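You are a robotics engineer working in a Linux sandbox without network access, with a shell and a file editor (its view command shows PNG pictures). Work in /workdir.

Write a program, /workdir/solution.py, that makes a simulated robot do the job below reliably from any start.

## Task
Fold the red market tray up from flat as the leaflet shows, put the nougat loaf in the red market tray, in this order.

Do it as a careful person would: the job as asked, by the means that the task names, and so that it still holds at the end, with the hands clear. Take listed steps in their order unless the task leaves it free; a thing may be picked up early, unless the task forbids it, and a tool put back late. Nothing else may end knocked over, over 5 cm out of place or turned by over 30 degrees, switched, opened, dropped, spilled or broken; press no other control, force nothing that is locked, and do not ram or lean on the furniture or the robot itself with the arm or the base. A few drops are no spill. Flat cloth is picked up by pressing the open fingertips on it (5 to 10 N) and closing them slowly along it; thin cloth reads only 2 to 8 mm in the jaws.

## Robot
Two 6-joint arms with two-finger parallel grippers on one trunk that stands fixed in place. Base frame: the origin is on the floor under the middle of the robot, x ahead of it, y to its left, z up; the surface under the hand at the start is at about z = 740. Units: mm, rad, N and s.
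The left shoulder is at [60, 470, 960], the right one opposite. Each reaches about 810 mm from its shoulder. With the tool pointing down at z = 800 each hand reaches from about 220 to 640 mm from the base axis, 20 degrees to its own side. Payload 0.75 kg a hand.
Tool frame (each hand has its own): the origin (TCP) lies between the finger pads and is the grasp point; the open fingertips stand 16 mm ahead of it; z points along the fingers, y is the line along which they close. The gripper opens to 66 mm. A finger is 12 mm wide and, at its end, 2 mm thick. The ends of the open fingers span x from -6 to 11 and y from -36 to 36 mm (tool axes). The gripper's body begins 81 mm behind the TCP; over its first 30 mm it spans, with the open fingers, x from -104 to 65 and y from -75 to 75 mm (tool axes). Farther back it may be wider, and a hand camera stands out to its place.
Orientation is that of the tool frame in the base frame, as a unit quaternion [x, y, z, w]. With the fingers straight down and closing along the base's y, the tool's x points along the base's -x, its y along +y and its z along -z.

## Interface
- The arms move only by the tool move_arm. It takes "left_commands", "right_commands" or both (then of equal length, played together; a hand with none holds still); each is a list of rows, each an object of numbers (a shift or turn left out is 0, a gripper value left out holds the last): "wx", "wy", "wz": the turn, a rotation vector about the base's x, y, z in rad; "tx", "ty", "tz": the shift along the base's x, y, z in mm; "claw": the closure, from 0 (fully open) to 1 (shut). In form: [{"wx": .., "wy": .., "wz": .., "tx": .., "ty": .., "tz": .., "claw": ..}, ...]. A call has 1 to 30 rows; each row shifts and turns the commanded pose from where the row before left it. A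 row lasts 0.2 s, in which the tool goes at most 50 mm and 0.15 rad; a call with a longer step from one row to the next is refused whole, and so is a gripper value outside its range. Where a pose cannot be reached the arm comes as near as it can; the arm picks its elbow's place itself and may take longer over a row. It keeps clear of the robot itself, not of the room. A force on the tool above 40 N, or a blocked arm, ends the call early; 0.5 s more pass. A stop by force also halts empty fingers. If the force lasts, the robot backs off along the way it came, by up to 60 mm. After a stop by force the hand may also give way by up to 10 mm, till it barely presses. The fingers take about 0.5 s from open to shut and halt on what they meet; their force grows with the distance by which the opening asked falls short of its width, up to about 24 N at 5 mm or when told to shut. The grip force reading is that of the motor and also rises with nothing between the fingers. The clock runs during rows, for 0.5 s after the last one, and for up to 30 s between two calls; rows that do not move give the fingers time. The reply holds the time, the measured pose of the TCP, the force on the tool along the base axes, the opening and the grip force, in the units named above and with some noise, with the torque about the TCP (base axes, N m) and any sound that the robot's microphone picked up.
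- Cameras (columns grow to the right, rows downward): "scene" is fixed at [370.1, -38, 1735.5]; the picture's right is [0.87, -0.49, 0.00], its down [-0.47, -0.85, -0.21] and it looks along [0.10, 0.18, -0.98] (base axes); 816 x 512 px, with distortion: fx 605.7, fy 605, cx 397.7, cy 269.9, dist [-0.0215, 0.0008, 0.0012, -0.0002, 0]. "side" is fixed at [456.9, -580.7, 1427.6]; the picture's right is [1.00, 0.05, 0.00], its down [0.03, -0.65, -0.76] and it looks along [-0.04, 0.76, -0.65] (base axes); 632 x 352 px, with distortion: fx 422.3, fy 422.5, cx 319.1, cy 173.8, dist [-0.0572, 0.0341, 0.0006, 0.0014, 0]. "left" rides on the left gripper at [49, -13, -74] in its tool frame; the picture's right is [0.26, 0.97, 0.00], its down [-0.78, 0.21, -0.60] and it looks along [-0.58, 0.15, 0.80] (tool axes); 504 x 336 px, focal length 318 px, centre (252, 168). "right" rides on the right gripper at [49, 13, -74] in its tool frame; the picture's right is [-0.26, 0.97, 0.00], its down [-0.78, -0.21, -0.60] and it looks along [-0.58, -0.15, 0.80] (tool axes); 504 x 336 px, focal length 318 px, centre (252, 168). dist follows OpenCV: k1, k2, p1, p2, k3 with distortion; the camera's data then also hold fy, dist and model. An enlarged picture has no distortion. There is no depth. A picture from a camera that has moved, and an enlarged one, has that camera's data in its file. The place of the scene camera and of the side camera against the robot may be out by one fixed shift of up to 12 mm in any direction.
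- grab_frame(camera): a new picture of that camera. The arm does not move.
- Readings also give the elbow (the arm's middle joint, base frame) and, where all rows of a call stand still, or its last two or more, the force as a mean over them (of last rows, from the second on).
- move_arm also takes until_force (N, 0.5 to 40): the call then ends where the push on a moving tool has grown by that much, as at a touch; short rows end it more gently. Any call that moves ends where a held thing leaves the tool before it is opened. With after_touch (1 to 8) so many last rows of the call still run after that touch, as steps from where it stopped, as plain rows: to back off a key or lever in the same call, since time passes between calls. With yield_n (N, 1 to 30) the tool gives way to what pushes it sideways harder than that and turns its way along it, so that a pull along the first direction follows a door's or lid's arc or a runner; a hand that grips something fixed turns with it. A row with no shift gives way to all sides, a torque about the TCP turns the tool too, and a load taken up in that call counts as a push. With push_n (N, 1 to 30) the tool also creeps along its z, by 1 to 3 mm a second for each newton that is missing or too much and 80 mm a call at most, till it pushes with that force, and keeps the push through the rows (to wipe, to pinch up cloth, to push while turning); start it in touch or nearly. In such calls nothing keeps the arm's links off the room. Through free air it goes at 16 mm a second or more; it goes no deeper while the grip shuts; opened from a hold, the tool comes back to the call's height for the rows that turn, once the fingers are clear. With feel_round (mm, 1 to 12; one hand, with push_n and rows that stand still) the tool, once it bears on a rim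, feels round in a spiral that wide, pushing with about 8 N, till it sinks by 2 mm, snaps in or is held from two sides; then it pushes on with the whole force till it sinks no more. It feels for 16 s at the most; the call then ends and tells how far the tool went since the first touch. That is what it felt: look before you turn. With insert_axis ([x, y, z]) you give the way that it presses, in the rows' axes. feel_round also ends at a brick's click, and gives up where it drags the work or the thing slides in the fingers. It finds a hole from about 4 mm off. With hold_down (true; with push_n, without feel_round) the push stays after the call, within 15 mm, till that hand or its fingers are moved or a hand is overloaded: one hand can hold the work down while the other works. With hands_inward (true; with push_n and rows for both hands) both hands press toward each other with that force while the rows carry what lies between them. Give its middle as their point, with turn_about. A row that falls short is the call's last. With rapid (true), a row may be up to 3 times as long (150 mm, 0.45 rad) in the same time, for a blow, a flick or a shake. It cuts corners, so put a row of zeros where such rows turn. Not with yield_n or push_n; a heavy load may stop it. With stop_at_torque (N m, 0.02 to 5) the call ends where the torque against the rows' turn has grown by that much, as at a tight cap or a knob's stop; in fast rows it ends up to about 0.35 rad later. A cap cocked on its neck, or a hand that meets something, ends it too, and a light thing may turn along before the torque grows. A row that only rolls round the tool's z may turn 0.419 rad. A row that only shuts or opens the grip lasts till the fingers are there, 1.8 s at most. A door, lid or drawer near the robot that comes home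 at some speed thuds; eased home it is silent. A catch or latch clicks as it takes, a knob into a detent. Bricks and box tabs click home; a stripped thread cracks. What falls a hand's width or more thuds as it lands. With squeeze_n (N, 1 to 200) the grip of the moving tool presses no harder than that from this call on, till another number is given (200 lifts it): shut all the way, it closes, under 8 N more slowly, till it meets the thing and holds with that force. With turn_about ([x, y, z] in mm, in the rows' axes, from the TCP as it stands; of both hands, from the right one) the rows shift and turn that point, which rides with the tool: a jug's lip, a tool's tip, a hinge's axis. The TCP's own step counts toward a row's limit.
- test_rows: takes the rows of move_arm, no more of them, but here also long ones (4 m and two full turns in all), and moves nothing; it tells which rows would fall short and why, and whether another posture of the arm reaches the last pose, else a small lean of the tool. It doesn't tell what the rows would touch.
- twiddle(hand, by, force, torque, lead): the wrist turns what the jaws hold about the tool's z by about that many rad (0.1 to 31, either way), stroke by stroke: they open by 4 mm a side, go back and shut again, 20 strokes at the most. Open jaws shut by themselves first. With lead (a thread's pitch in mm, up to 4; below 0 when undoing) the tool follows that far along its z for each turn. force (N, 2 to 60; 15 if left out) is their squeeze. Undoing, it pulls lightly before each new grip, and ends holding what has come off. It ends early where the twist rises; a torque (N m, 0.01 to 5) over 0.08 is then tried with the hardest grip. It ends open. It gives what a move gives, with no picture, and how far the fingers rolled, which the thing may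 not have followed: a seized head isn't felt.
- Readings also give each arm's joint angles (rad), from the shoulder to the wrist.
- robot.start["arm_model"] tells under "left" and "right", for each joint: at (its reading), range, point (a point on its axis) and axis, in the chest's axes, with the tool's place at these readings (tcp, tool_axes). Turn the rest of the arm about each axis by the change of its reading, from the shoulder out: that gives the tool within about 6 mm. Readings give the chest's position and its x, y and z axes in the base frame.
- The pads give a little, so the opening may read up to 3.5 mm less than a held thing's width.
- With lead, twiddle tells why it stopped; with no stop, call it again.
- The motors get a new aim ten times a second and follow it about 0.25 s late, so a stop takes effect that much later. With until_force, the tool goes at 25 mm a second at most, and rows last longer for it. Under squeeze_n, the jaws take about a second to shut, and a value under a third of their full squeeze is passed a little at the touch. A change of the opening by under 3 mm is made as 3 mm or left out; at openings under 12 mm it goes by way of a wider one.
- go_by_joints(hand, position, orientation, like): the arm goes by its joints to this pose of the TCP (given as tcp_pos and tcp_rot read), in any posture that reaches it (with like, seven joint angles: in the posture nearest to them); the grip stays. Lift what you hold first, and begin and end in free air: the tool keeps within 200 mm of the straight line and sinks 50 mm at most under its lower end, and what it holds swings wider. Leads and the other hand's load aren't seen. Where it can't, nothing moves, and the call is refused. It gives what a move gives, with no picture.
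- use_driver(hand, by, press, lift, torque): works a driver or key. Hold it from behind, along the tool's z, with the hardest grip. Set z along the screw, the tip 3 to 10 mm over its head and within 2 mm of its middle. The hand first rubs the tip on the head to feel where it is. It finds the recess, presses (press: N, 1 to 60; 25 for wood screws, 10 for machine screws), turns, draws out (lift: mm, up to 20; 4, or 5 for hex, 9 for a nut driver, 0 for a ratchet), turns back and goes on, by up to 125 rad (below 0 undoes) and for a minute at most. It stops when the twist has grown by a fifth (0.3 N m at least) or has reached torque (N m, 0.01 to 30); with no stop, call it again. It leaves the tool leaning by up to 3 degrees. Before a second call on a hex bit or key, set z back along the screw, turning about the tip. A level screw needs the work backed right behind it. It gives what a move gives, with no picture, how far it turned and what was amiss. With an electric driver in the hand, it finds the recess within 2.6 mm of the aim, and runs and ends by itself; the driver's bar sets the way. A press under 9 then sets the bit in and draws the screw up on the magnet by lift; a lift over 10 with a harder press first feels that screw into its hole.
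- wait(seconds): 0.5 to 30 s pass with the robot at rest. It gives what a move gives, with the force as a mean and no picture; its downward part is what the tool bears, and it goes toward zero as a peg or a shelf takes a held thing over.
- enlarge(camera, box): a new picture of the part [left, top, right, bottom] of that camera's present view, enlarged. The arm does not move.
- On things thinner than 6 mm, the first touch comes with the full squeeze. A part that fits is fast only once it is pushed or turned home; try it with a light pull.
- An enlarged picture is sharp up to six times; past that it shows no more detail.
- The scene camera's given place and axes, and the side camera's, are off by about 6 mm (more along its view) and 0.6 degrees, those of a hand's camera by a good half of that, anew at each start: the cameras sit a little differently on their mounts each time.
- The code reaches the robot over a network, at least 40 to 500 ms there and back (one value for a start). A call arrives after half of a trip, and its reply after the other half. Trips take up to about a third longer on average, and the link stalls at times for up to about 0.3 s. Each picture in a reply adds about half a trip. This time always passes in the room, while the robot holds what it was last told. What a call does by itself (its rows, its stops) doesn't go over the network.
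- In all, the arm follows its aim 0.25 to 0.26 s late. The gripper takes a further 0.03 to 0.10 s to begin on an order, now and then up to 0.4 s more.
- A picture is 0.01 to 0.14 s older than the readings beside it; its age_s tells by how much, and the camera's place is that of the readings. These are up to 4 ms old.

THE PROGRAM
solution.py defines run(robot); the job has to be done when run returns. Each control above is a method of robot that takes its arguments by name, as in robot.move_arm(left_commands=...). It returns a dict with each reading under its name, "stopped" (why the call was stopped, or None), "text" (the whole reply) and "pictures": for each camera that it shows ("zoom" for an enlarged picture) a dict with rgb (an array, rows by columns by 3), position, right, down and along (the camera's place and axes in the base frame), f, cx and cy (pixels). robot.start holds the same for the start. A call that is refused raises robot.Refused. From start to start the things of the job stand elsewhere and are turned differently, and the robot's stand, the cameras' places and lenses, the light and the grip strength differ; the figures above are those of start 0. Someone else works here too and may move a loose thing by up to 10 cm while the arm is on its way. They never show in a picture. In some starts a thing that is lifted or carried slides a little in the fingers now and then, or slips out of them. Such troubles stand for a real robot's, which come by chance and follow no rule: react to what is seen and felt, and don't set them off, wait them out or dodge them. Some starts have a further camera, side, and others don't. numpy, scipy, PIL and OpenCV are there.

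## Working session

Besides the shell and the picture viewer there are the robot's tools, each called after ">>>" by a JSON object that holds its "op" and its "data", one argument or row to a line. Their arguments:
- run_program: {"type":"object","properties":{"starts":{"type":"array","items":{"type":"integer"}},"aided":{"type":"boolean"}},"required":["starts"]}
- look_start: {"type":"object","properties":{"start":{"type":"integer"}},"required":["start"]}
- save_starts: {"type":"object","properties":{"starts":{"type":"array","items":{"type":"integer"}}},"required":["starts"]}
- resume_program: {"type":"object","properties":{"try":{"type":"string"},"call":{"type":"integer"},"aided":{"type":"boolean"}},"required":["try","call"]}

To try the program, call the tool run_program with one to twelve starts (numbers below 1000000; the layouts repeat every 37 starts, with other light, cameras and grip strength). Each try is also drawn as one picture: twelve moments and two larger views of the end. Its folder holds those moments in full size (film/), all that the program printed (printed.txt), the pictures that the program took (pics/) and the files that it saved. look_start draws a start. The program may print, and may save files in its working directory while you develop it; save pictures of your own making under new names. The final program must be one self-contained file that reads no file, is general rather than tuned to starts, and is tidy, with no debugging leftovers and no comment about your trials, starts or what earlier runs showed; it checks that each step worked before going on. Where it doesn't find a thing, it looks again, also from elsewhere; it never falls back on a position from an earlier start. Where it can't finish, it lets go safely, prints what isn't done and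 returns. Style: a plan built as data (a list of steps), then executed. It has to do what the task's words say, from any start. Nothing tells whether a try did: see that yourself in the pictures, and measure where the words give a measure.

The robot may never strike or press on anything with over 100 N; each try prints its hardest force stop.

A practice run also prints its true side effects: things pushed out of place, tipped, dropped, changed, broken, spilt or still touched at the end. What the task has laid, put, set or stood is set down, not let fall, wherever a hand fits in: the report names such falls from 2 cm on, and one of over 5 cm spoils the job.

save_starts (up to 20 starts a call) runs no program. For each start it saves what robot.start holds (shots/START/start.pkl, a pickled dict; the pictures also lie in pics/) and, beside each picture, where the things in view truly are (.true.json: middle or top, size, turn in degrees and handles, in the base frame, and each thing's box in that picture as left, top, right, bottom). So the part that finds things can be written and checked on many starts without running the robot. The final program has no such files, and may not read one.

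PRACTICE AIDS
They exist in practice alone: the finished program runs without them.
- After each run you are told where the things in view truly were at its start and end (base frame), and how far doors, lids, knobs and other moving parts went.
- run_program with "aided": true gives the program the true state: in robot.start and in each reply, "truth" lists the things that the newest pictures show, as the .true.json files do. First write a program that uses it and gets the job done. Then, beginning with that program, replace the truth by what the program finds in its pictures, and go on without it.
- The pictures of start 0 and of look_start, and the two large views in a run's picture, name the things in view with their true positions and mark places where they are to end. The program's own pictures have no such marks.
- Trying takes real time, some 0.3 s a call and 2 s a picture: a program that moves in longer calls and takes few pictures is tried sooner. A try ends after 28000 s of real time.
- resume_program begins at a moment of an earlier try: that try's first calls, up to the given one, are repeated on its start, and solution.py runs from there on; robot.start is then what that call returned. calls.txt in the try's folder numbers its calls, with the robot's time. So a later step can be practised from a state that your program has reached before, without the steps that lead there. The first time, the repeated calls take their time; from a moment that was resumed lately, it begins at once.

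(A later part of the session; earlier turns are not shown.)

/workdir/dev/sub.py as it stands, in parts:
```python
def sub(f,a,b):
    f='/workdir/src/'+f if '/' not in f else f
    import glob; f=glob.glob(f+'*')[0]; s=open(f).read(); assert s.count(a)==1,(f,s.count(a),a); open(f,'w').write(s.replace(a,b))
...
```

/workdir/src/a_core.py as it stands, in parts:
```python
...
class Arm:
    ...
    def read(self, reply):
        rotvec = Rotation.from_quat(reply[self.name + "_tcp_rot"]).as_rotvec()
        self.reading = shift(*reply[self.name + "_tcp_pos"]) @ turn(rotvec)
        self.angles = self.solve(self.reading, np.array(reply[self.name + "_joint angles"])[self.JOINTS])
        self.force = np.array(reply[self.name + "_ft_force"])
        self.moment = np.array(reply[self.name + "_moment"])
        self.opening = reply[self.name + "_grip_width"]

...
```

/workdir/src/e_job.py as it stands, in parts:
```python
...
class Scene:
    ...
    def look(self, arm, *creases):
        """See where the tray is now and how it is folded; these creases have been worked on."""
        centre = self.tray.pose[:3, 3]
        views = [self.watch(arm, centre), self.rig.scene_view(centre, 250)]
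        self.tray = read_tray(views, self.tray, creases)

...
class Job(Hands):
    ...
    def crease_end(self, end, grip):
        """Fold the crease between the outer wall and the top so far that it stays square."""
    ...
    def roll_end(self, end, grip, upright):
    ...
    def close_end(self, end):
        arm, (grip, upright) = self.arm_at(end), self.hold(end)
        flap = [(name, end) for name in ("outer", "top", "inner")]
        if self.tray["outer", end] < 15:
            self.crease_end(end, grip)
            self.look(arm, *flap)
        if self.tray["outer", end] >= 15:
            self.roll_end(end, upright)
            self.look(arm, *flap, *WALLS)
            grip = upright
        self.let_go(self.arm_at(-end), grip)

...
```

```bash
cd /workdir && cat dev/mk.py dev/dbg.py dev/e31.py dev/C dev/sub.py dev/base.py dev/mont.py; ls dev runs | head -150
```

```text
"""mk.py 'code of run' [RUN STATE]"""
import sys,glob,pickle,zlib,base64,re,os,numpy as np
open('/workdir/solution.py','w').write('def run(robot): pass\n')
os.chdir('/workdir'); src=''.join(open(f).read() for f in sorted(glob.glob('src/[a-y]_*.py')))+open('dev/dbg.py').read(); st='STATE=None\n'
if len(sys.argv)>2:
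    d=sorted(glob.glob('runs/'+sys.argv[2]+'*/'+sys.argv[3]+'.state'))[-1]; k=int(re.search(r'start(\d+)',d).group(1)); s0=pickle.load(open(f'shots/{k}/start.pkl','rb'))
    for c in s0['pictures'].values(): c['rgb']=c['rgb'].shape
    s=open(d).read(); st='inf=np.inf\nSTATE='+s+'\nSTART0='+repr(base64.b64encode(zlib.compress(pickle.dumps(s0))))+'\n'; print(d,eval(s,dict(inf=0,np=np))['calls'])
a=sys.argv[1]
body=open('dev/'+a+'.py').read() if os.path.exists('dev/'+a+'.py') else 'def run(robot):\n    global CHEAT\n    job=begin(robot); '+a+'\n'
out=src+st+body; compile(out,'s','exec'); open('solution.py','w').write(out)
import time,pickle,inspect,traceback
np.set_printoptions(precision=1, suppress=True, linewidth=200)
LOG=open('log.txt','w'); T0=time.time(); CHEAT=False
def log(*a): print(*a,file=LOG,flush=True)
def truth(job): return {t['name'].replace('red market tray','').strip():t for t in job.rig.reply.get('truth',[])}
def true_tray(job):
    T=truth(job)
    if '' not in T: return None
    t=T['']; y=job.tray.values[2]; y=y+wrap(t['yaw']-y,180); tr=Tray([*np.array([*t['centre'][:2],y])+getattr(job,'off',0)]+[0]*12); fl=1 if abs(wrap(y-t['yaw']))<90 else -1
    for k in CREASES: tr[k]=np.nan
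    for n,x in T.items():
        if 'now' not in x: continue
        e=fl*(1 if 'right' in n else -1); s=fl*(-1 if 'front' in n else 1)
        k=('ear',e,s) if 'ear' in n else ('outer',e) if 'outer' in n else ('top',e) if 'top' in n else ('inner',e) if 'inner' in n else ('wall',s)
        tr[k]=x['now']
    return tr
def nm(k): return k[0][0]+''.join('+-'[i<0] for i in k[1:])
def st(tr): return '@%.0f,%.0f/%.0f '%tuple(tr.values[:3])+' '.join('%s=%.0f'%(nm(k),tr[k]) for k in CREASES if abs(tr[k])>1.5)
def change(job):
    tr=true_tray(job)
    if tr is None: return ''
    old=getattr(job,'_old',Tray([0]*15)); out=[]
    if np.abs(tr.place-old.place).max()>1.5: out.append('@%.0f,%.0f/%.0f'%tuple(tr.place)); old.values[:3]=tr.place
    for k in CREASES:
        if abs(tr[k]-old[k])>1.5: out.append('%s=%.0f'%(nm(k),tr[k])); old[k]=tr[k]
    lo=truth(job).get('nougat loaf')
    if lo:
        p=np.array([*lo['centre'],lo['yaw']])
        if np.abs(p-getattr(job,'_lo',p*0)).max()>1.5: out.append('loaf%.0f,%.0f,%.0f/%.0f'%tuple(p)); job._lo=p
    job._old=old; tl=truth(job)['']['tilt']
    return ' '.join(out)+(' tilt%d'%tl if tl else '')
def side(job,rad=130,cam='side'):
    if cam not in job.rig.robot.start['pictures']: return
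    c=job.rig.robot.start['pictures'][cam]; x,y,z=carry(inverse(camera_pose(c)),job.tray.pose[:3,3]+[0,0,30]); H,W=c['rgb'].shape[:2]; hh=min(rad*c['f']/z,H/2); hw=hh*W/H
    u=np.clip(c['cx']+c['f']*x/z,hw,W-hw); v=np.clip(c['cy']+c['f']*y/z,hh,H-hh); job.rig.take(job.rig.robot.enlarge(camera=cam,box=[int(u-hw),int(v-hh),int(u+hw),int(v+hh)]))
def save(job,name):
    L=lambda v:None if v is None else np.asarray(v).tolist()
    s=dict(arms={a.name:{k:getattr(a,k).tolist() for k in('zero','slack','mount','command','aim')} for a in job.rig.arms.values()},scene=job.rig.scene_error.tolist(),tray=job.tray.values.tolist(),calls=job.rig.robot.n,
           room={k:L(v) for k,v in vars(job.room).items()},job={k:v for k,v in vars(job).items() if k in KEEP})
    open(name+'.state','w').write(repr(s)); log('## saved',name,'call',job.rig.robot.n,'real %.0f'%(time.time()-T0),'sim %.0f'%job.rig.robot.t)
KEEP=('misfit','closed','off','extra')
class Count:
    def __init__(s,r,n=0,start=None): s.r=r; s.n=n; s.t=0; s.start=start or r.start; s.Refused=r.Refused
    def __getattr__(s,k):
        def f(**kw):
            s.n+=1; r=getattr(s.r,k)(**kw); s.t=r.get('time',s.t)
            for l in r['text'].split('\n'):
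                if l.strip() and not l.startswith(('time','left_','right_','chest','truth','stops so far','left joints allow','right joints allow')) and k in('move_arm','wait'): log('   TEXT',s.n,l[:150])
            return r
        return f
_move=Rig.move
def _logged(s,paths,*a,**k):
    ok=_move(s,paths,*a,**k); job=s.job
    names=[f.function for f in inspect.stack(0)[1:5] if f.function not in('<lambda>','carry_out','run')]
    I=inverse(job.tray.pose); out=''
    for arm in paths:
        e=difference(I@arm.tips,I@arm.aim@shift(*TIP))
        out+=' %s e%s r%s F%s w%.1f'%(arm.name[0],e[:3].round().astype(int).tolist(),np.degrees(e[3:]).round().astype(int).tolist(),(I[:3,:3]@arm.force).round().astype(int).tolist(),arm.opening)
    log('  ',s.robot.n,'<'.join(names[:2]),out.replace(', ',','),'|',change(job))
    return ok
Rig.move=_logged
_read=read_tray
def read_tray(views,expected,creases):
    job=JOB; tr=_read(views,expected,creases); t=true_tray(job)
    pickle.dump(dict(views=[(v.rgb.astype('u1'),v.pose,v.focal,v.centre) for v in views],expected=expected.values,creases=creases,truth=None if t is None else t.values),open('look%03d.pkl'%job.rig.robot.n,'wb'))
    log('LOOK',job.rig.robot.n,st(tr))
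    if t is not None:
        d=Tray(np.nan_to_num(tr.values-t.values)); log('   off',d.place,' '.join('%s%+.0f'%(nm(k),d[k]) for k in CREASES if abs(d[k])>3))
        if CHEAT: tr=Tray(np.where(np.isnan(t.values),tr.values,t.values))
    return tr
class Dev(Job):
    def easiest(s,arm,options):
        o=list(options); r=s.rate(arm,o,np.eye(4)[None])[:,0]; i=np.maximum(r,.75).argmin(); who=inspect.stack(0)[1].function
        if who!='watch' or r[i]>1: log(' *',who,arm.name,'option',i,'strain %.2f'%(r[i]-o[i].handicap))
        return o[i].choice
    def move_tray(s,goal): log(' * to',goal); super().move_tray(goal)
    def survey(s):
        super().survey(); t=true_tray(s); log('SURVEY',st(s.tray),t and s.tray.place-t.place,vars(s.room),'misfit',s.misfit); s.loafoff()
    def get_ready(s):
        s.off=0; super().get_ready(); t=true_tray(s)
        if t is not None: s.off=(s.tray.place-t.place).tolist()
    def loafoff(s):
        t=truth(s).get('nougat loaf')
        if t and s.room.loaf is not None: d=s.room.loaf-[*t['centre'][:2],t['yaw']]; d[2]=wrap(d[2],180); log('LOAF',s.room.loaf,'off',d,'z',t['centre'][2],'tilt',t['tilt'])
    def locate_loaf(s): super().locate_loaf(); s.loafoff()
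    def grip_loaf(s,grip): r=super().grip_loaf(grip); log('SEEN',r[0]); return r
def begin(robot):
    global JOB
    if STATE is None: job=Dev(Count(robot))
    else:
        import base64,zlib
        s0=pickle.loads(zlib.decompress(base64.b64decode(START0)))
        for c in s0['pictures'].values(): c['rgb']=np.zeros(c['rgb'],'u1')
        job=Dev(Count(robot,STATE['calls'],s0))
        for a in job.rig.arms.values():
            for k,v in STATE['arms'][a.name].items(): setattr(a,k,np.array(v))
        for k,v in STATE['room'].items(): setattr(job.room,k,np.array(v) if isinstance(v,list) else v)
        vars(job).update(STATE['job'])
        job.rig.scene_error=np.array(STATE['scene']); job.tray=Tray(STATE['tray']); job.rig.take(robot.start)
    job.rig.job=JOB=job
    return job
def play(job,first=0,last=99):
    for i,step in list(enumerate(PLAN))[first:last+1]:
        log('#### STEP',i,step.name)
        try: carry_out(job,step)
        except Exception: log(traceback.format_exc()[-900:]); save(job,'fail'); print('FAILED',step.name); return
        save(job,'s%d'%i)
    print('finished',st(job.tray))
def run(robot):
    global CHEAT
    job=begin(robot); CHEAT=True; job.off=[.4,-2.5,-.2]; end=1
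    arm,(grip,upright)=job.arm_at(end),job.hold(end); flap=[(n,end) for n in("outer","top","inner")]
    job.extra=[grip.tolist(),upright.tolist()]; save(job,'held')
    job.crease_end(end,grip); job.look(arm,*flap); save(job,'creased')
    if job.tray['top',end]<40: return
    job.roll_end(end,upright); job.look(arm,*flap,*WALLS); save(job,'rolled')
#!/bin/bash
# C RUN [pattern]: log without free travel lines
cd /workdir; d=$(ls -d runs/${1}*/ | tail -1); echo $d; grep -vE '^   [0-9]+ (travel|approach<[a-z_]+ )[^|]*\| *$' $d/log.txt | grep -v "stops so far" | grep -E "${2:-.}" | cut -c1-${3:-170}
def sub(f,a,b):
    f='/workdir/src/'+f if '/' not in f else f
    import glob; f=glob.glob(f+'*')[0]; s=open(f).read(); assert s.count(a)==1,(f,s.count(a),a); open(f,'w').write(s.replace(a,b))
def between(f,a,b,new):
    import glob; f=glob.glob('/workdir/src/'+f+'*')[0]; s=open(f).read(); i=s.index(a); j=s.index(b,i+1) if b else len(s); open(f,'w').write(s[:i]+new+s[j:])
import glob,pickle,os
os.chdir('/workdir')
exec(''.join(open(f).read() for f in sorted(glob.glob('src/[a-y]_*.py'))))
np.set_printoptions(precision=2, suppress=True, linewidth=200)
def start(k): return pickle.load(open(f'shots/{k}/start.pkl','rb'))
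import json
def things(k): return {t['name']:t for t in json.load(open(f'shots/{k}/pics/000_scene.true.json'))['things']}
def view0(k):
    c=start(k)['pictures']['scene']; K=np.array([[c['f'],0,c['cx']-.5],[0,c['fy'],c['cy']-.5],[0,0,1.]]); K2=K.copy(); K2[1,1]=c['f']
    return View(dict(c,rgb=cv2.undistort(np.ascontiguousarray(c['rgb']),K,np.array(c['dist']),None,K2)),camera_pose(c))
"""mont.py RUN SUBSTRING COLS WIDTH [slice] -> dev/a.png"""
import sys,glob,numpy as np,cv2
from PIL import Image
d=sorted(glob.glob('/workdir/runs/'+(sys.argv[1] if sys.argv[1]!='-' else '')+'*/'))[-1]
fs=[f for f in sorted(glob.glob(d+'pics/*.png')) if any(s in f.split('/')[-1] for s in sys.argv[2].split(','))]
if len(sys.argv)>5: fs=eval('fs['+sys.argv[5]+']')
cols,W=int(sys.argv[3]),int(sys.argv[4]); H=W*2//3; ims=[]
for f in fs:
    im=Image.open(f).convert('RGB'); k=min(W/im.width,H/im.height); c=Image.new('RGB',(W,H)); c.paste(im.resize((int(im.width*k),int(im.height*k)),Image.LANCZOS)); a=np.array(c)
    cv2.putText(a,f.split('/')[-1][:-4],(2,14),0,.5,(255,255,0),1); ims.append(a)
while len(ims)%cols: ims.append(ims[0]*0)
Image.fromarray(np.vstack([np.hstack(ims[k:k+cols]) for k in range(0,len(ims),cols)])).save('/workdir/dev/a.png'); print(d,len(fs))
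dev:
C
L
a.png
an1.py
an2.py
b.png
base.py
dbg.py
e1.py
e10.py
e11.py
e12.py
e13.py
e14.py
e15.py
e16.py
e17.py
e18.py
e19.py
e2.py
e20.py
e21.py
e22.py
e23.py
e24.py
e25.py
e26.py
e27.py
e28.py
e29.py
e3.py
e30.py
e31.py
e4.py
e5.py
e6.py
e7.py
e8.py
e9.py
fit1.py
fit2.py
flap.py
kin.py
lib0.py
lib1.py
lib2.py
mk.py
mont.py
pnp.py
q1.py
q10.py
q11.py
q12.py
q2.py
q3.py
q4.py
q5.py
q6.py
q7.py
q8.py
q9.py
reach.py
rect.py
rooms.json
s0.png
s1.png
s2.png
sheet.py
src_old
sub.py
t1.py
t2.py
t3.py
t4.py
top.py
v1.py

runs:
003_start14
004_start0
005_start1
006_start1
007_start1
007_start21
008_start28
009_start25
010_start3
011_start3
012_start28
013_start28
014_start28
015_start1
016_start1
016_start9
017_start1
018_start1
019_start1
020_start1
021_start1
022_start1
023_start1
024_start1
025_start1
026_start1
027_start1
028_start1
029_start1
030_start1
031_start1
032_start1
033_start1
034_start1
035_start1
036_start1
037_start1
038_start1
039_start1
040_start1
041_start1
042_start1
043_start1
044_start1
045_start1
046_start1
047_start1
048_start1
049_start1
050_start1
051_start0
052_start0
053_start0
054_start0
055_start0
056_start0
057_start0
```

View /workdir/start0/pics/000_scene.png

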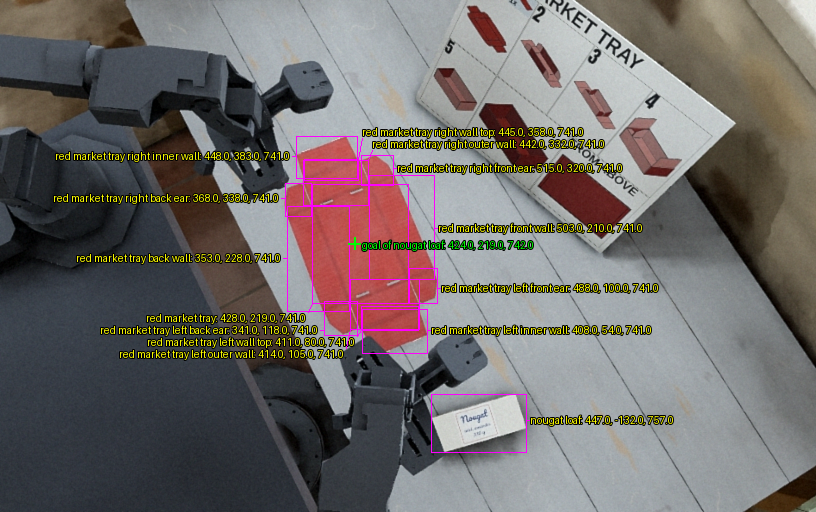

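```bash
cd /workdir && python3 - <<'E'
exec(open('dev/sub.py').read())
sub('e_','''        if self.tray["outer", end] < 15:
            self.crease_end(end, grip)
            self.look(arm, *flap)
        if self.tray["outer", end] >= 15:
            self.roll_end(end, upright)''','''        if self.tray["top", end] < 60:
            self.crease_end(end, grip)
            self.look(arm, *flap)
        if self.tray["top", end] >= 60:
            self.roll_end(end, grip, upright)''')
sub('dev/e31.py','job.roll_end(end,upright)','job.roll_end(end,grip,upright)')
E
python3 dev/mk.py e31 055 s5
```

```text
runs/055_start0/s5.state 245
```

>>> {"op": "resume_program", "data": {
  "try": "055_start0",
  "call": 245,
  "aided": true
}}

```text
start 0: the program ran to its end; ended at 911 s after 67 calls; force stops 0; side effects: market tray back is still touched; picture: runs/058_start0/film.png
truly, at the start (base frame, mm): red market tray middle [428.0, 219.0, 741.0], turned 83.0 degrees; nougat loaf middle [447.0, -132.0, 757.0], turned -13.0 degrees; red market tray inside top [424.0, 219.0, 742.0], turned 83.0 degrees; red market tray left inner wall middle [408.0, 54.0, 741.0], turned to -0.0 degrees (shut 90.0, open 0.0); red market tray left wall top middle [411.0, 80.0, 741.0], turned to -0.0 degrees (shut 90.0, open 0.0); red market tray right back ear middle [368.0, 338.0, 741.0], turned to 0.0 degrees (shut 90.0, open 0.0); red market tray back wall middle [353.0, 228.0, 741.0], turned to -0.0 degrees (shut 90.0, open 0.0); red market tray left outer wall middle [414.0, 105.0, 741.0], turned to 0.0 degrees (shut 90.0, open 0.0); red market tray left back ear middle [341.0, 118.0, 741.0], turned to 0.0 degrees (shut 90.0, open 0.0); red market tray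 right outer wall middle [442.0, 332.0, 741.0], turned to 0.0 degrees (shut 90.0, open 0.0); red market tray right wall top middle [445.0, 358.0, 741.0], turned to -0.0 degrees (shut 90.0, open 0.0); red market tray right inner wall middle [448.0, 383.0, 741.0], turned to -0.0 degrees (shut 90.0, open 0.0); red market tray left front ear middle [488.0, 100.0, 741.0], turned to -0.0 degrees (shut 90.0, open 0.0); red market tray right front ear middle [515.0, 320.0, 741.0], turned to 0.0 degrees (shut 90.0, open 0.0); red market tray front wall middle [503.0, 210.0, 741.0], turned to -0.0 degrees (shut 90.0, open 0.0)
truly, at the end (base frame, mm): red market tray middle [413.0, 90.0, 742.0], turned 90.0 degrees; nougat loaf middle [510.0, -241.0, 757.0], turned -90.0 degrees; red market tray inside top [409.0, 90.0, 743.0], turned 90.0 degrees; red market tray left back ear middle [382.0, 0.0, 763.0], turned to 84.2 degrees (shut 90.0, open 0.0); red market tray back wall middle [361.0, 90.0, 765.0], turned to 90.6 degrees (shut 90.0, open 0.0); red market tray left outer wall middle [412.0, -24.0, 741.0], turned to 0.5 degrees (shut 90.0, open 0.0); red market tray left front ear middle [445.0, 0.0, 765.0], turned to 84.8 degrees (shut 90.0, open 0.0); red market tray left wall top middle [412.0, -50.0, 741.0], turned to 0.6 degrees (shut 90.0, open 0.0); red market tray front wall middle [467.0, 90.0, 765.0], turned to 83.2 degrees (shut 90.0, open 0.0); red market tray left inner wall middle [412.0, -75.0, 742.0], turned to -0.0 degrees (shut 90.0, open 0.0); red market tray right back ear middle [384.0, 179.0, 764.0], turned to 89.4 degrees (shut 90.0, open 0.0); red market tray right inner wall middle [413.0, 176.0, 766.0], turned to 94.7 degrees (shut 90.0, open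 0.0); red market tray right wall top middle [413.0, 179.0, 789.0], turned to 84.4 degrees (shut 90.0, open 0.0); red market tray right outer wall middle [413.0, 181.0, 766.0], turned to 89.4 degrees (shut 90.0, open 0.0); red market tray right front ear middle [446.0, 179.0, 766.0], turned to 89.6 degrees (shut 90.0, open 0.0); leaflet middle [796.0, 235.0, 873.0], turned -71.0 degrees
truly, parts that move: red market tray left inner wall turns from 90 (shut) to 0 (open) degrees: -0 at the start, -0 to -0 on the way, -0 at the end; red market tray left wall top turns from 90 (shut) to 0 (open) degrees: -0 at the start, -0 to 0.7 on the way, 0.6 at the end; red market tray right back ear turns from 90 (shut) to 0 (open) degrees: 0 at the start, 0 to 93.4 on the way, 89.4 at the end; red market tray back wall turns from 90 (shut) to 0 (open) degrees: -0 at the start, -0 to 92 on the way, 90.6 at the end; red market tray left outer wall turns from 90 (shut) to 0 (open) degrees: 0 at the start, 0 to 0.5 on the way, 0.5 at the end; red market tray left back ear turns from 90 (shut) to 0 (open) degrees: 0 at the start, 0 to 84.4 on the way, 84.2 at the end; red market tray right outer wall turns from 90 (shut) to 0 (open) degrees: 0 at the start, -1.3 to 90.6 on the way, 89.4 at the end; red market tray right wall top turns from 90 (shut) to 0 (open) degrees: -0 at the start, -1.4 to 130.4 on the way, 84.4 at the end
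```

```bash
cd /workdir && dev/C 058
```

```text
runs/058_start0/
 * hold right option 0 strain 0.67
   247 travel<approach  r e[-1,-1,-1] r[0,0,0] F[-5,4,1] w30.0 | @406,92/90 w+=76 e++=83 e-+=84 w-=76 e+-=84 e--=85 loaf510,-241,757/-90
   250 shut<hold  r e[1,0,0] r[0,0,0] F[-5,3,2] w1.0 | w+=84
   251 hold<<module>  r e[1,0,0] r[0,0,0] F[2,-2,7] w1.0 | 
   252 travel<watch  l e[0,0,-2] r[0,0,0] F[0,5,-2] w65.8 | @407,94/90
LOOK 254 @406,93/90 w+=85 e++=83 e-+=84 w-=77 e+-=85 e--=85
   off [-1.  -0.9  0.3] 
## saved held call 254 real 16 sim 792
 * crease_end left option 1 strain 0.58
   255 reach_under<crease_end  r e[0,1,-4] r[0,0,0] F[1,0,-4] w1.0 | @404,92/90 w+=70 tilt14
   256 travel<approach  l e[1,0,0] r[1,0,0] F[1,0,2] w31.7 | w+=68 tilt16
   257 approach<reach_under  l e[0,1,1] r[0,0,0] F[0,-1,2] w31.7 |  tilt16
   258 approach<reach_under  l e[4,-3,0] r[0,0,0] F[3,4,3] w31.7 | @406,92/90 tilt15
   259 reach_under<crease_end  r e[-2,0,0] r[0,0,0] F[-3,1,9] w1.0 | w+=84 o+=4 t+=2
   260 follow<crease_end  l e[1,-1,-1] r[0,0,0] F[1,0,-5] w31.7 | o+=39 t+=8 i+=7 tilt2
   261 follow<crease_end  l e[1,-2,0] r[0,0,0] F[2,0,2] w16.1 | o+=42 t+=6 i+=5
   262 follow<crease_end  l e[3,-2,0] r[0,0,1] F[2,3,2] w16.1 | t+=3 i+=2
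   263 shut<crease_end  l e[0,0,0] r[0,0,0] F[0,0,1] w1.2 | 
   264 crease_end<<module>  l e[-1,-1,0] r[0,0,0] F[-4,-6,0] w1.2 | o+=4 t+=65
   265 crease_end<<module>  l e[-1,0,-1] r[0,0,-1] F[-3,-4,-4] w22.3 | o+=15 t+=37
   266 crease_end<<module>  l e[0,-1,-1] r[0,0,0] F[-2,-5,-4] w22.3 | 
   267 crease_end<<module>  l e[0,-2,-1] r[-1,0,0] F[3,5,1] w22.3 | o+=23 t+=45
   268 crease_end<<module>  l e[4,-3,0] r[0,0,0] F[4,5,2] w22.6 | o+=26 t+=64 i+=5
   269 crease_end<<module>  l e[11,-7,1] r[0,-1,0] F[8,4,3] w21.1 | @408,90/89 e+-=88 o+=18 t+=87
   270 crease_end<<module>  l e[11,-8,3] r[0,-1,1] F[9,5,6] w21.1 | e+-=106 o+=13 t+=112
   271 crease_end<<module>  l e[12,-9,3] r[0,-1,0] F[8,4,6] w21.1 | e+-=115 o+=7 t+=126
   273 crease_end<<module>  l e[1,-2,0] r[0,-1,0] F[0,-1,-4] w20.4 | e++=80 e+-=85 o+=17 t+=75 i+=2
LOOK 276 @407,90/90 w+=84 e++=83 e-+=84 w-=77 e+-=84 e--=85 o+=17 t+=80 i+=-3
   off [-0.4 -0.2 -0. ] t++4 i+-5
## saved creased call 276 real 67 sim 842
 * roll_end left option 1 strain 0.47
   277 reach_under<roll_end  r e[0,-1,-3] r[0,0,0] F[2,-3,-3] w1.0 | @406,92/90 w+=69 tilt15
   278 travel<approach  l e[0,0,-2] r[0,0,0] F[0,-2,3] w66.0 |  tilt16
   279 approach<reach_under  l e[1,1,-2] r[0,0,0] F[2,4,2] w66.0 | w+=68 tilt16
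   280 approach<reach_under  l e[0,-1,3] r[0,0,0] F[1,4,5] w66.0 | w+=72 e++=93 tilt14
   281 reach_under<roll_end  r e[-1,0,0] r[0,0,0] F[2,-2,12] w1.0 | w+=84 e++=83
   282 follow<roll_end  l e[0,0,-1] r[0,0,0] F[0,0,-5] w66.0 | w+=86 o+=39 tilt2
   283 follow<roll_end  l e[2,0,-2] r[0,0,0] F[1,0,-5] w66.0 | e++=85 o+=56 tilt2
   284 roll_end<<module>  r e[-1,0,0] r[0,1,0] F[-5,5,8] w1.0 | w+=92 e++=89 tilt2
   285 follow<roll_end  l e[3,-1,-1] r[0,0,0] F[2,1,-4] w66.0 | o+=66 tilt1
   286 follow<roll_end  l e[2,-3,-1] r[0,0,0] F[0,-5,-4] w66.0 | o+=70 tilt1
   287 follow<roll_end  l e[3,-2,-1] r[0,0,0] F[1,1,-4] w66.0 | e+-=86 o+=80 tilt1
   288 follow<roll_end  l e[4,-3,0] r[0,0,0] F[4,3,2] w66.0 | e+-=99 o+=90 t+=68 tilt1
   289 follow<roll_end  l e[2,-3,1] r[0,0,0] F[1,-1,3] w42.2 | @409,88/89
   290 follow<roll_end  l e[1,-3,4] r[0,0,0] F[2,0,0] w39.4 | e++=90 t+=63 i+=29
   291 follow<roll_end  l e[0,-4,4] r[0,0,0] F[2,0,6] w39.4 | i+=34
   292 follow<roll_end  l e[0,-3,2] r[0,0,0] F[3,3,3] w34.3 | e+-=95 t+=53 i+=69
   293 follow<roll_end  l e[0,-3,3] r[0,0,0] F[2,5,3] w25.0 | e+-=91 t+=50 i+=88
   294 follow<roll_end  l e[-1,-4,5] r[0,0,0] F[4,4,7] w16.6 | e+-=89 t+=48 i+=108
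   TEXT 295 stopped in row 1 (left hand): the held thing left the tool; the commanded pose is now the measured one
   295 follow<roll_end  l e[0,0,0] r[0,0,0] F[0,1,2] w14.6 | w-=78 t+=50 i+=111
   TEXT 296 stopped in row 1 (left hand): the held thing left the tool; the commanded pose is now the measured one
   296 follow<roll_end  l e[0,0,0] r[0,0,0] F[0,1,0] w13.0 | @411,88/90 i+=113
   TEXT 297 stopped in row 1 (left hand): the held thing left the tool; the commanded pose is now the measured one
   297 follow<roll_end  l e[0,0,0] r[0,0,0] F[1,2,0] w12.2 | w-=79 t+=55
   TEXT 298 stopped in row 1 (left hand): the held thing left the tool; the commanded pose is now the measured one
   298 follow<roll_end  l e[0,0,0] r[0,0,0] F[1,2,-1] w6.0 | t+=59 i+=120
   299 follow<roll_end  l e[-3,-5,5] r[-1,1,0] F[-2,-3,3] w6.0 | 
   300 follow<roll_end  l e[-4,-5,6] r[-1,1,0] F[-2,-2,2] w5.8 | t+=62 i+=118
   301 roll_end<<module>  l e[-2,-2,2] r[0,0,0] F[4,3,0] w6.0 | w-=81 t+=63 i+=117
   302 roll_end<<module>  l e[-3,-1,2] r[0,0,0] F[2,2,-1] w14.2 | t+=72 i+=98
   303 roll_end<<module>  l e[-2,-2,2] r[0,0,0] F[1,1,-2] w6.2 | t+=73 i+=107
   304 roll_end<<module>  l e[-2,-1,2] r[0,0,0] F[1,2,0] w14.4 | t+=75 i+=95
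   305 roll_end<<module>  l e[-3,-2,2] r[0,0,0] F[-3,-3,0] w8.6 | i+=99
   306 roll_end<<module>  l e[-3,-2,2] r[0,0,0] F[-1,-1,-1] w13.7 | 
   307 roll_end<<module>  l e[-2,-2,2] r[0,0,0] F[-1,-1,0] w6.0 | @413,88/90 i+=106
   308 roll_end<<module>  l e[-2,-2,2] r[0,0,0] F[0,1,0] w14.2 | w-=83 t+=82 i+=97
   309 release<roll_end  l e[-4,-4,4] r[0,1,0] F[0,0,-4] w20.2 | 
   310 travel<watch  l e[-4,-4,9] r[1,1,0] F[-2,-5,0] w65.8 | t+=84 i+=95
LOOK 312 @412,87/89 w+=92 e++=90 e-+=84 w-=84 e+-=90 e--=85 o+=88 t+=71 i+=94
   off [-1.2 -0.8 -0.4] t+-14
## saved rolled call 312 real 138 sim 910
```

```bash
cd /workdir && ls runs/058_start0 runs/058_start0/pics | head -60; python3 dev/mont.py 058 'left,zoom' 2 700 '-4:'
```

```text
runs/058_start0:
calls.txt
creased.state
film
film.png
held.state
log.txt
look254.pkl
look276.pkl
look312.pkl
pics
printed.txt
rolled.state
solution.py

runs/058_start0/pics:
292_zoom.json
292_zoom.png
300_left.json
300_left.png
301_zoom.json
301_zoom.png
323_left.json
323_left.png
324_zoom.json
324_zoom.png
361_left.json
361_left.png
362_zoom.json
362_zoom.png
/workdir/runs/058_start0/ 4
```

View /workdir/dev/a.png

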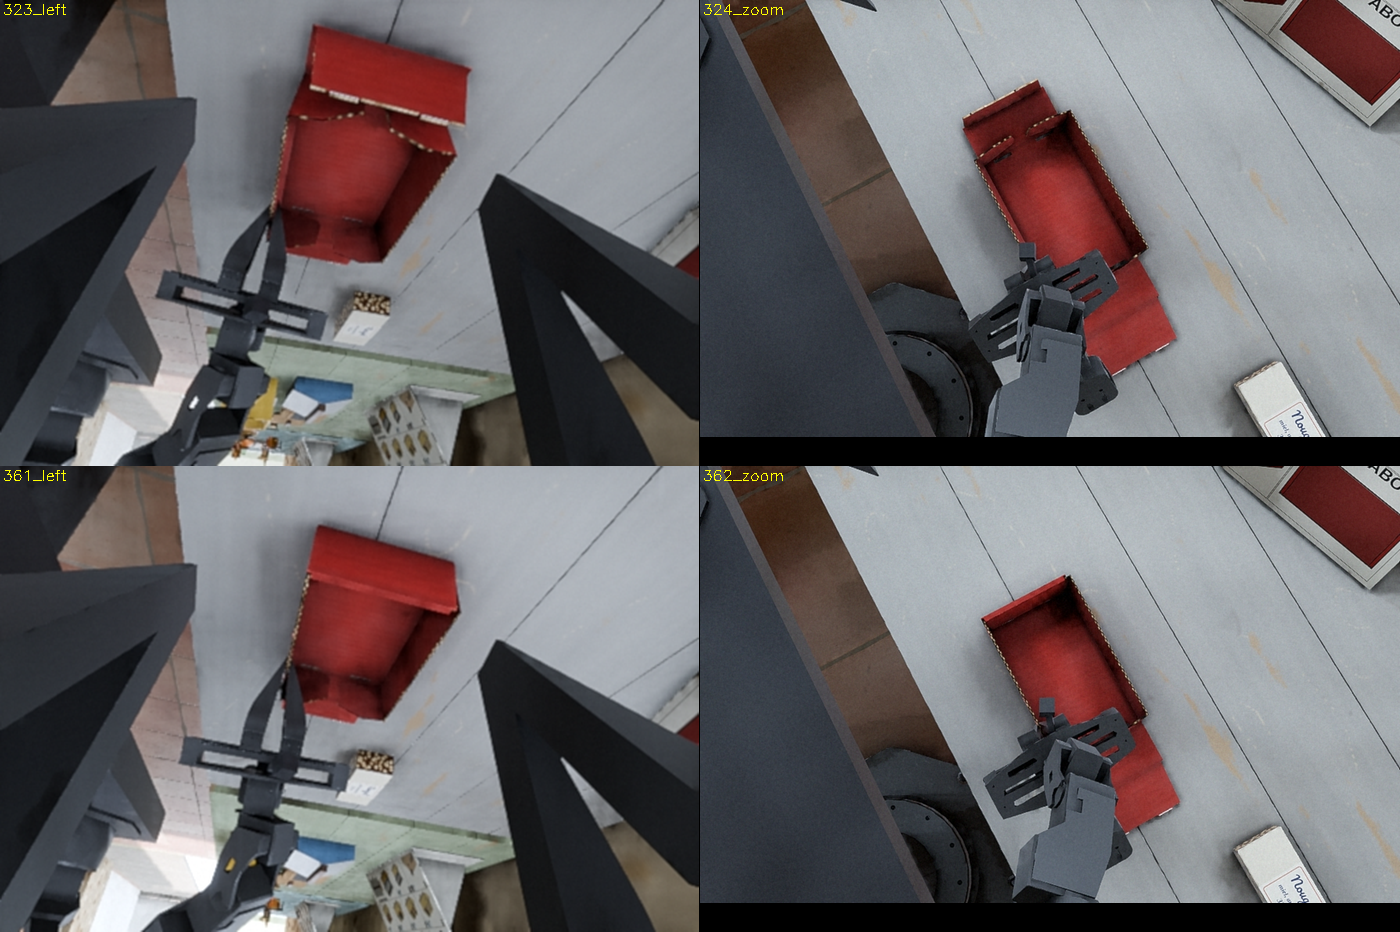

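```bash
cd /workdir && python3 dev/mk.py 'CHEAT=True; job.let_go(job.right,np.array(job.extra[1])); save(job,"s6"); play(job,7)' 058 rolled
```

```text
runs/058_start0/rolled.state 312
```

>>> {"op": "resume_program", "data": {
  "try": "058_start0",
  "call": 312,
  "aided": true
}}

```text
start 0: the program ran to its end; ended at 1406 s after 222 calls; force stops 0; side effects: none; picture: runs/059_start0/film.png
truly, at the start (base frame, mm): red market tray middle [428.0, 219.0, 741.0], turned 83.0 degrees; nougat loaf middle [447.0, -132.0, 757.0], turned -13.0 degrees; red market tray inside top [424.0, 219.0, 742.0], turned 83.0 degrees; red market tray left inner wall middle [408.0, 54.0, 741.0], turned to -0.0 degrees (shut 90.0, open 0.0); red market tray left wall top middle [411.0, 80.0, 741.0], turned to -0.0 degrees (shut 90.0, open 0.0); red market tray right back ear middle [368.0, 338.0, 741.0], turned to 0.0 degrees (shut 90.0, open 0.0); red market tray back wall middle [353.0, 228.0, 741.0], turned to -0.0 degrees (shut 90.0, open 0.0); red market tray left outer wall middle [414.0, 105.0, 741.0], turned to 0.0 degrees (shut 90.0, open 0.0); red market tray left back ear middle [341.0, 118.0, 741.0], turned to 0.0 degrees (shut 90.0, open 0.0); red market tray right outer wall middle [442.0, 332.0, 741.0], turned to 0.0 degrees (shut 90.0, open 0.0); red market tray right wall top middle [445.0, 358.0, 741.0], turned to -0.0 degrees (shut 90.0, open 0.0); red market tray right inner wall middle [448.0, 383.0, 741.0], turned to -0.0 degrees (shut 90.0, open 0.0); red market tray left front ear middle [488.0, 100.0, 741.0], turned to -0.0 degrees (shut 90.0, open 0.0); red market tray right front ear middle [515.0, 320.0, 741.0],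 turned to 0.0 degrees (shut 90.0, open 0.0); red market tray front wall middle [503.0, 210.0, 741.0], turned to -0.0 degrees (shut 90.0, open 0.0)
truly, at the end (base frame, mm): red market tray middle [407.0, -52.0, 741.0], turned 90.0 degrees; nougat loaf middle [510.0, -241.0, 757.0], turned -90.0 degrees; red market tray inside top [403.0, -52.0, 742.0], turned 90.0 degrees; red market tray left wall top middle [406.0, -171.0, 780.0], turned to 71.2 degrees (shut 90.0, open 0.0); red market tray left inner wall middle [406.0, -148.0, 789.0], turned to 39.2 degrees (shut 90.0, open 0.0); red market tray right wall top middle [408.0, 37.0, 788.0], turned to 87.9 degrees (shut 90.0, open 0.0); red market tray left outer wall middle [406.0, -158.0, 760.0], turned to 51.4 degrees (shut 90.0, open 0.0); red market tray left back ear middle [377.0, -141.0, 763.0], turned to 87.4 degrees (shut 90.0, open 0.0); red market tray right outer wall middle [408.0, 39.0, 765.0], turned to 89.4 degrees (shut 90.0, open 0.0); red market tray right back ear middle [378.0, 37.0, 763.0], turned to 89.4 degrees (shut 90.0, open 0.0); red market tray right inner wall middle [408.0, 34.0, 765.0], turned to 91.2 degrees (shut 90.0, open 0.0); red market tray left front ear middle [439.0, -143.0, 765.0], turned to 85.1 degrees (shut 90.0, open 0.0); red market tray right front ear middle [440.0, 36.0, 765.0], turned to 89.4 degrees (shut 90.0, open 0.0); red market tray back wall middle [355.0, -52.0, 765.0], turned to 90.3 degrees (shut 90.0, open 0.0); red market tray front wall middle [462.0, -52.0, 764.0], turned to 83.7 degrees (shut 90.0, open 0.0); leaflet middle [796.0, 235.0, 873.0], turned -71.0 degrees
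truly, parts that move: red market tray left inner wall turns from 90 (shut) to 0 (open) degrees: -0 at the start, -0 to 76.7 on the way, 39.2 at the end; red market tray left wall top turns from 90 (shut) to 0 (open) degrees: -0 at the start, -0.5 to 133 on the way, 71.2 at the end; red market tray right back ear turns from 90 (shut) to 0 (open) degrees: 0 at the start, 0 to 93.4 on the way, 89.4 at the end; red market tray back wall turns from 90 (shut) to 0 (open) degrees: -0 at the start, -0 to 92 on the way, 90.3 at the end; red market tray left outer wall turns from 90 (shut) to 0 (open) degrees: 0 at the start, -6 to 90.5 on the way, 51.4 at the end; red market tray left back ear turns from 90 (shut) to 0 (open) degrees: 0 at the start, 0 to 103.7 on the way, 87.4 at the end; red market tray right outer wall turns from 90 (shut) to 0 (open) degrees: 0 at the start, -1.3 to 90.6 on the way, 89.4 at the end; red market tray right wall top turns from 90 (shut) to 0 (open) degrees: -0 at the start, -1.4 to 130.4 on the way, 87.9 at the end
FAILED close the right end
```

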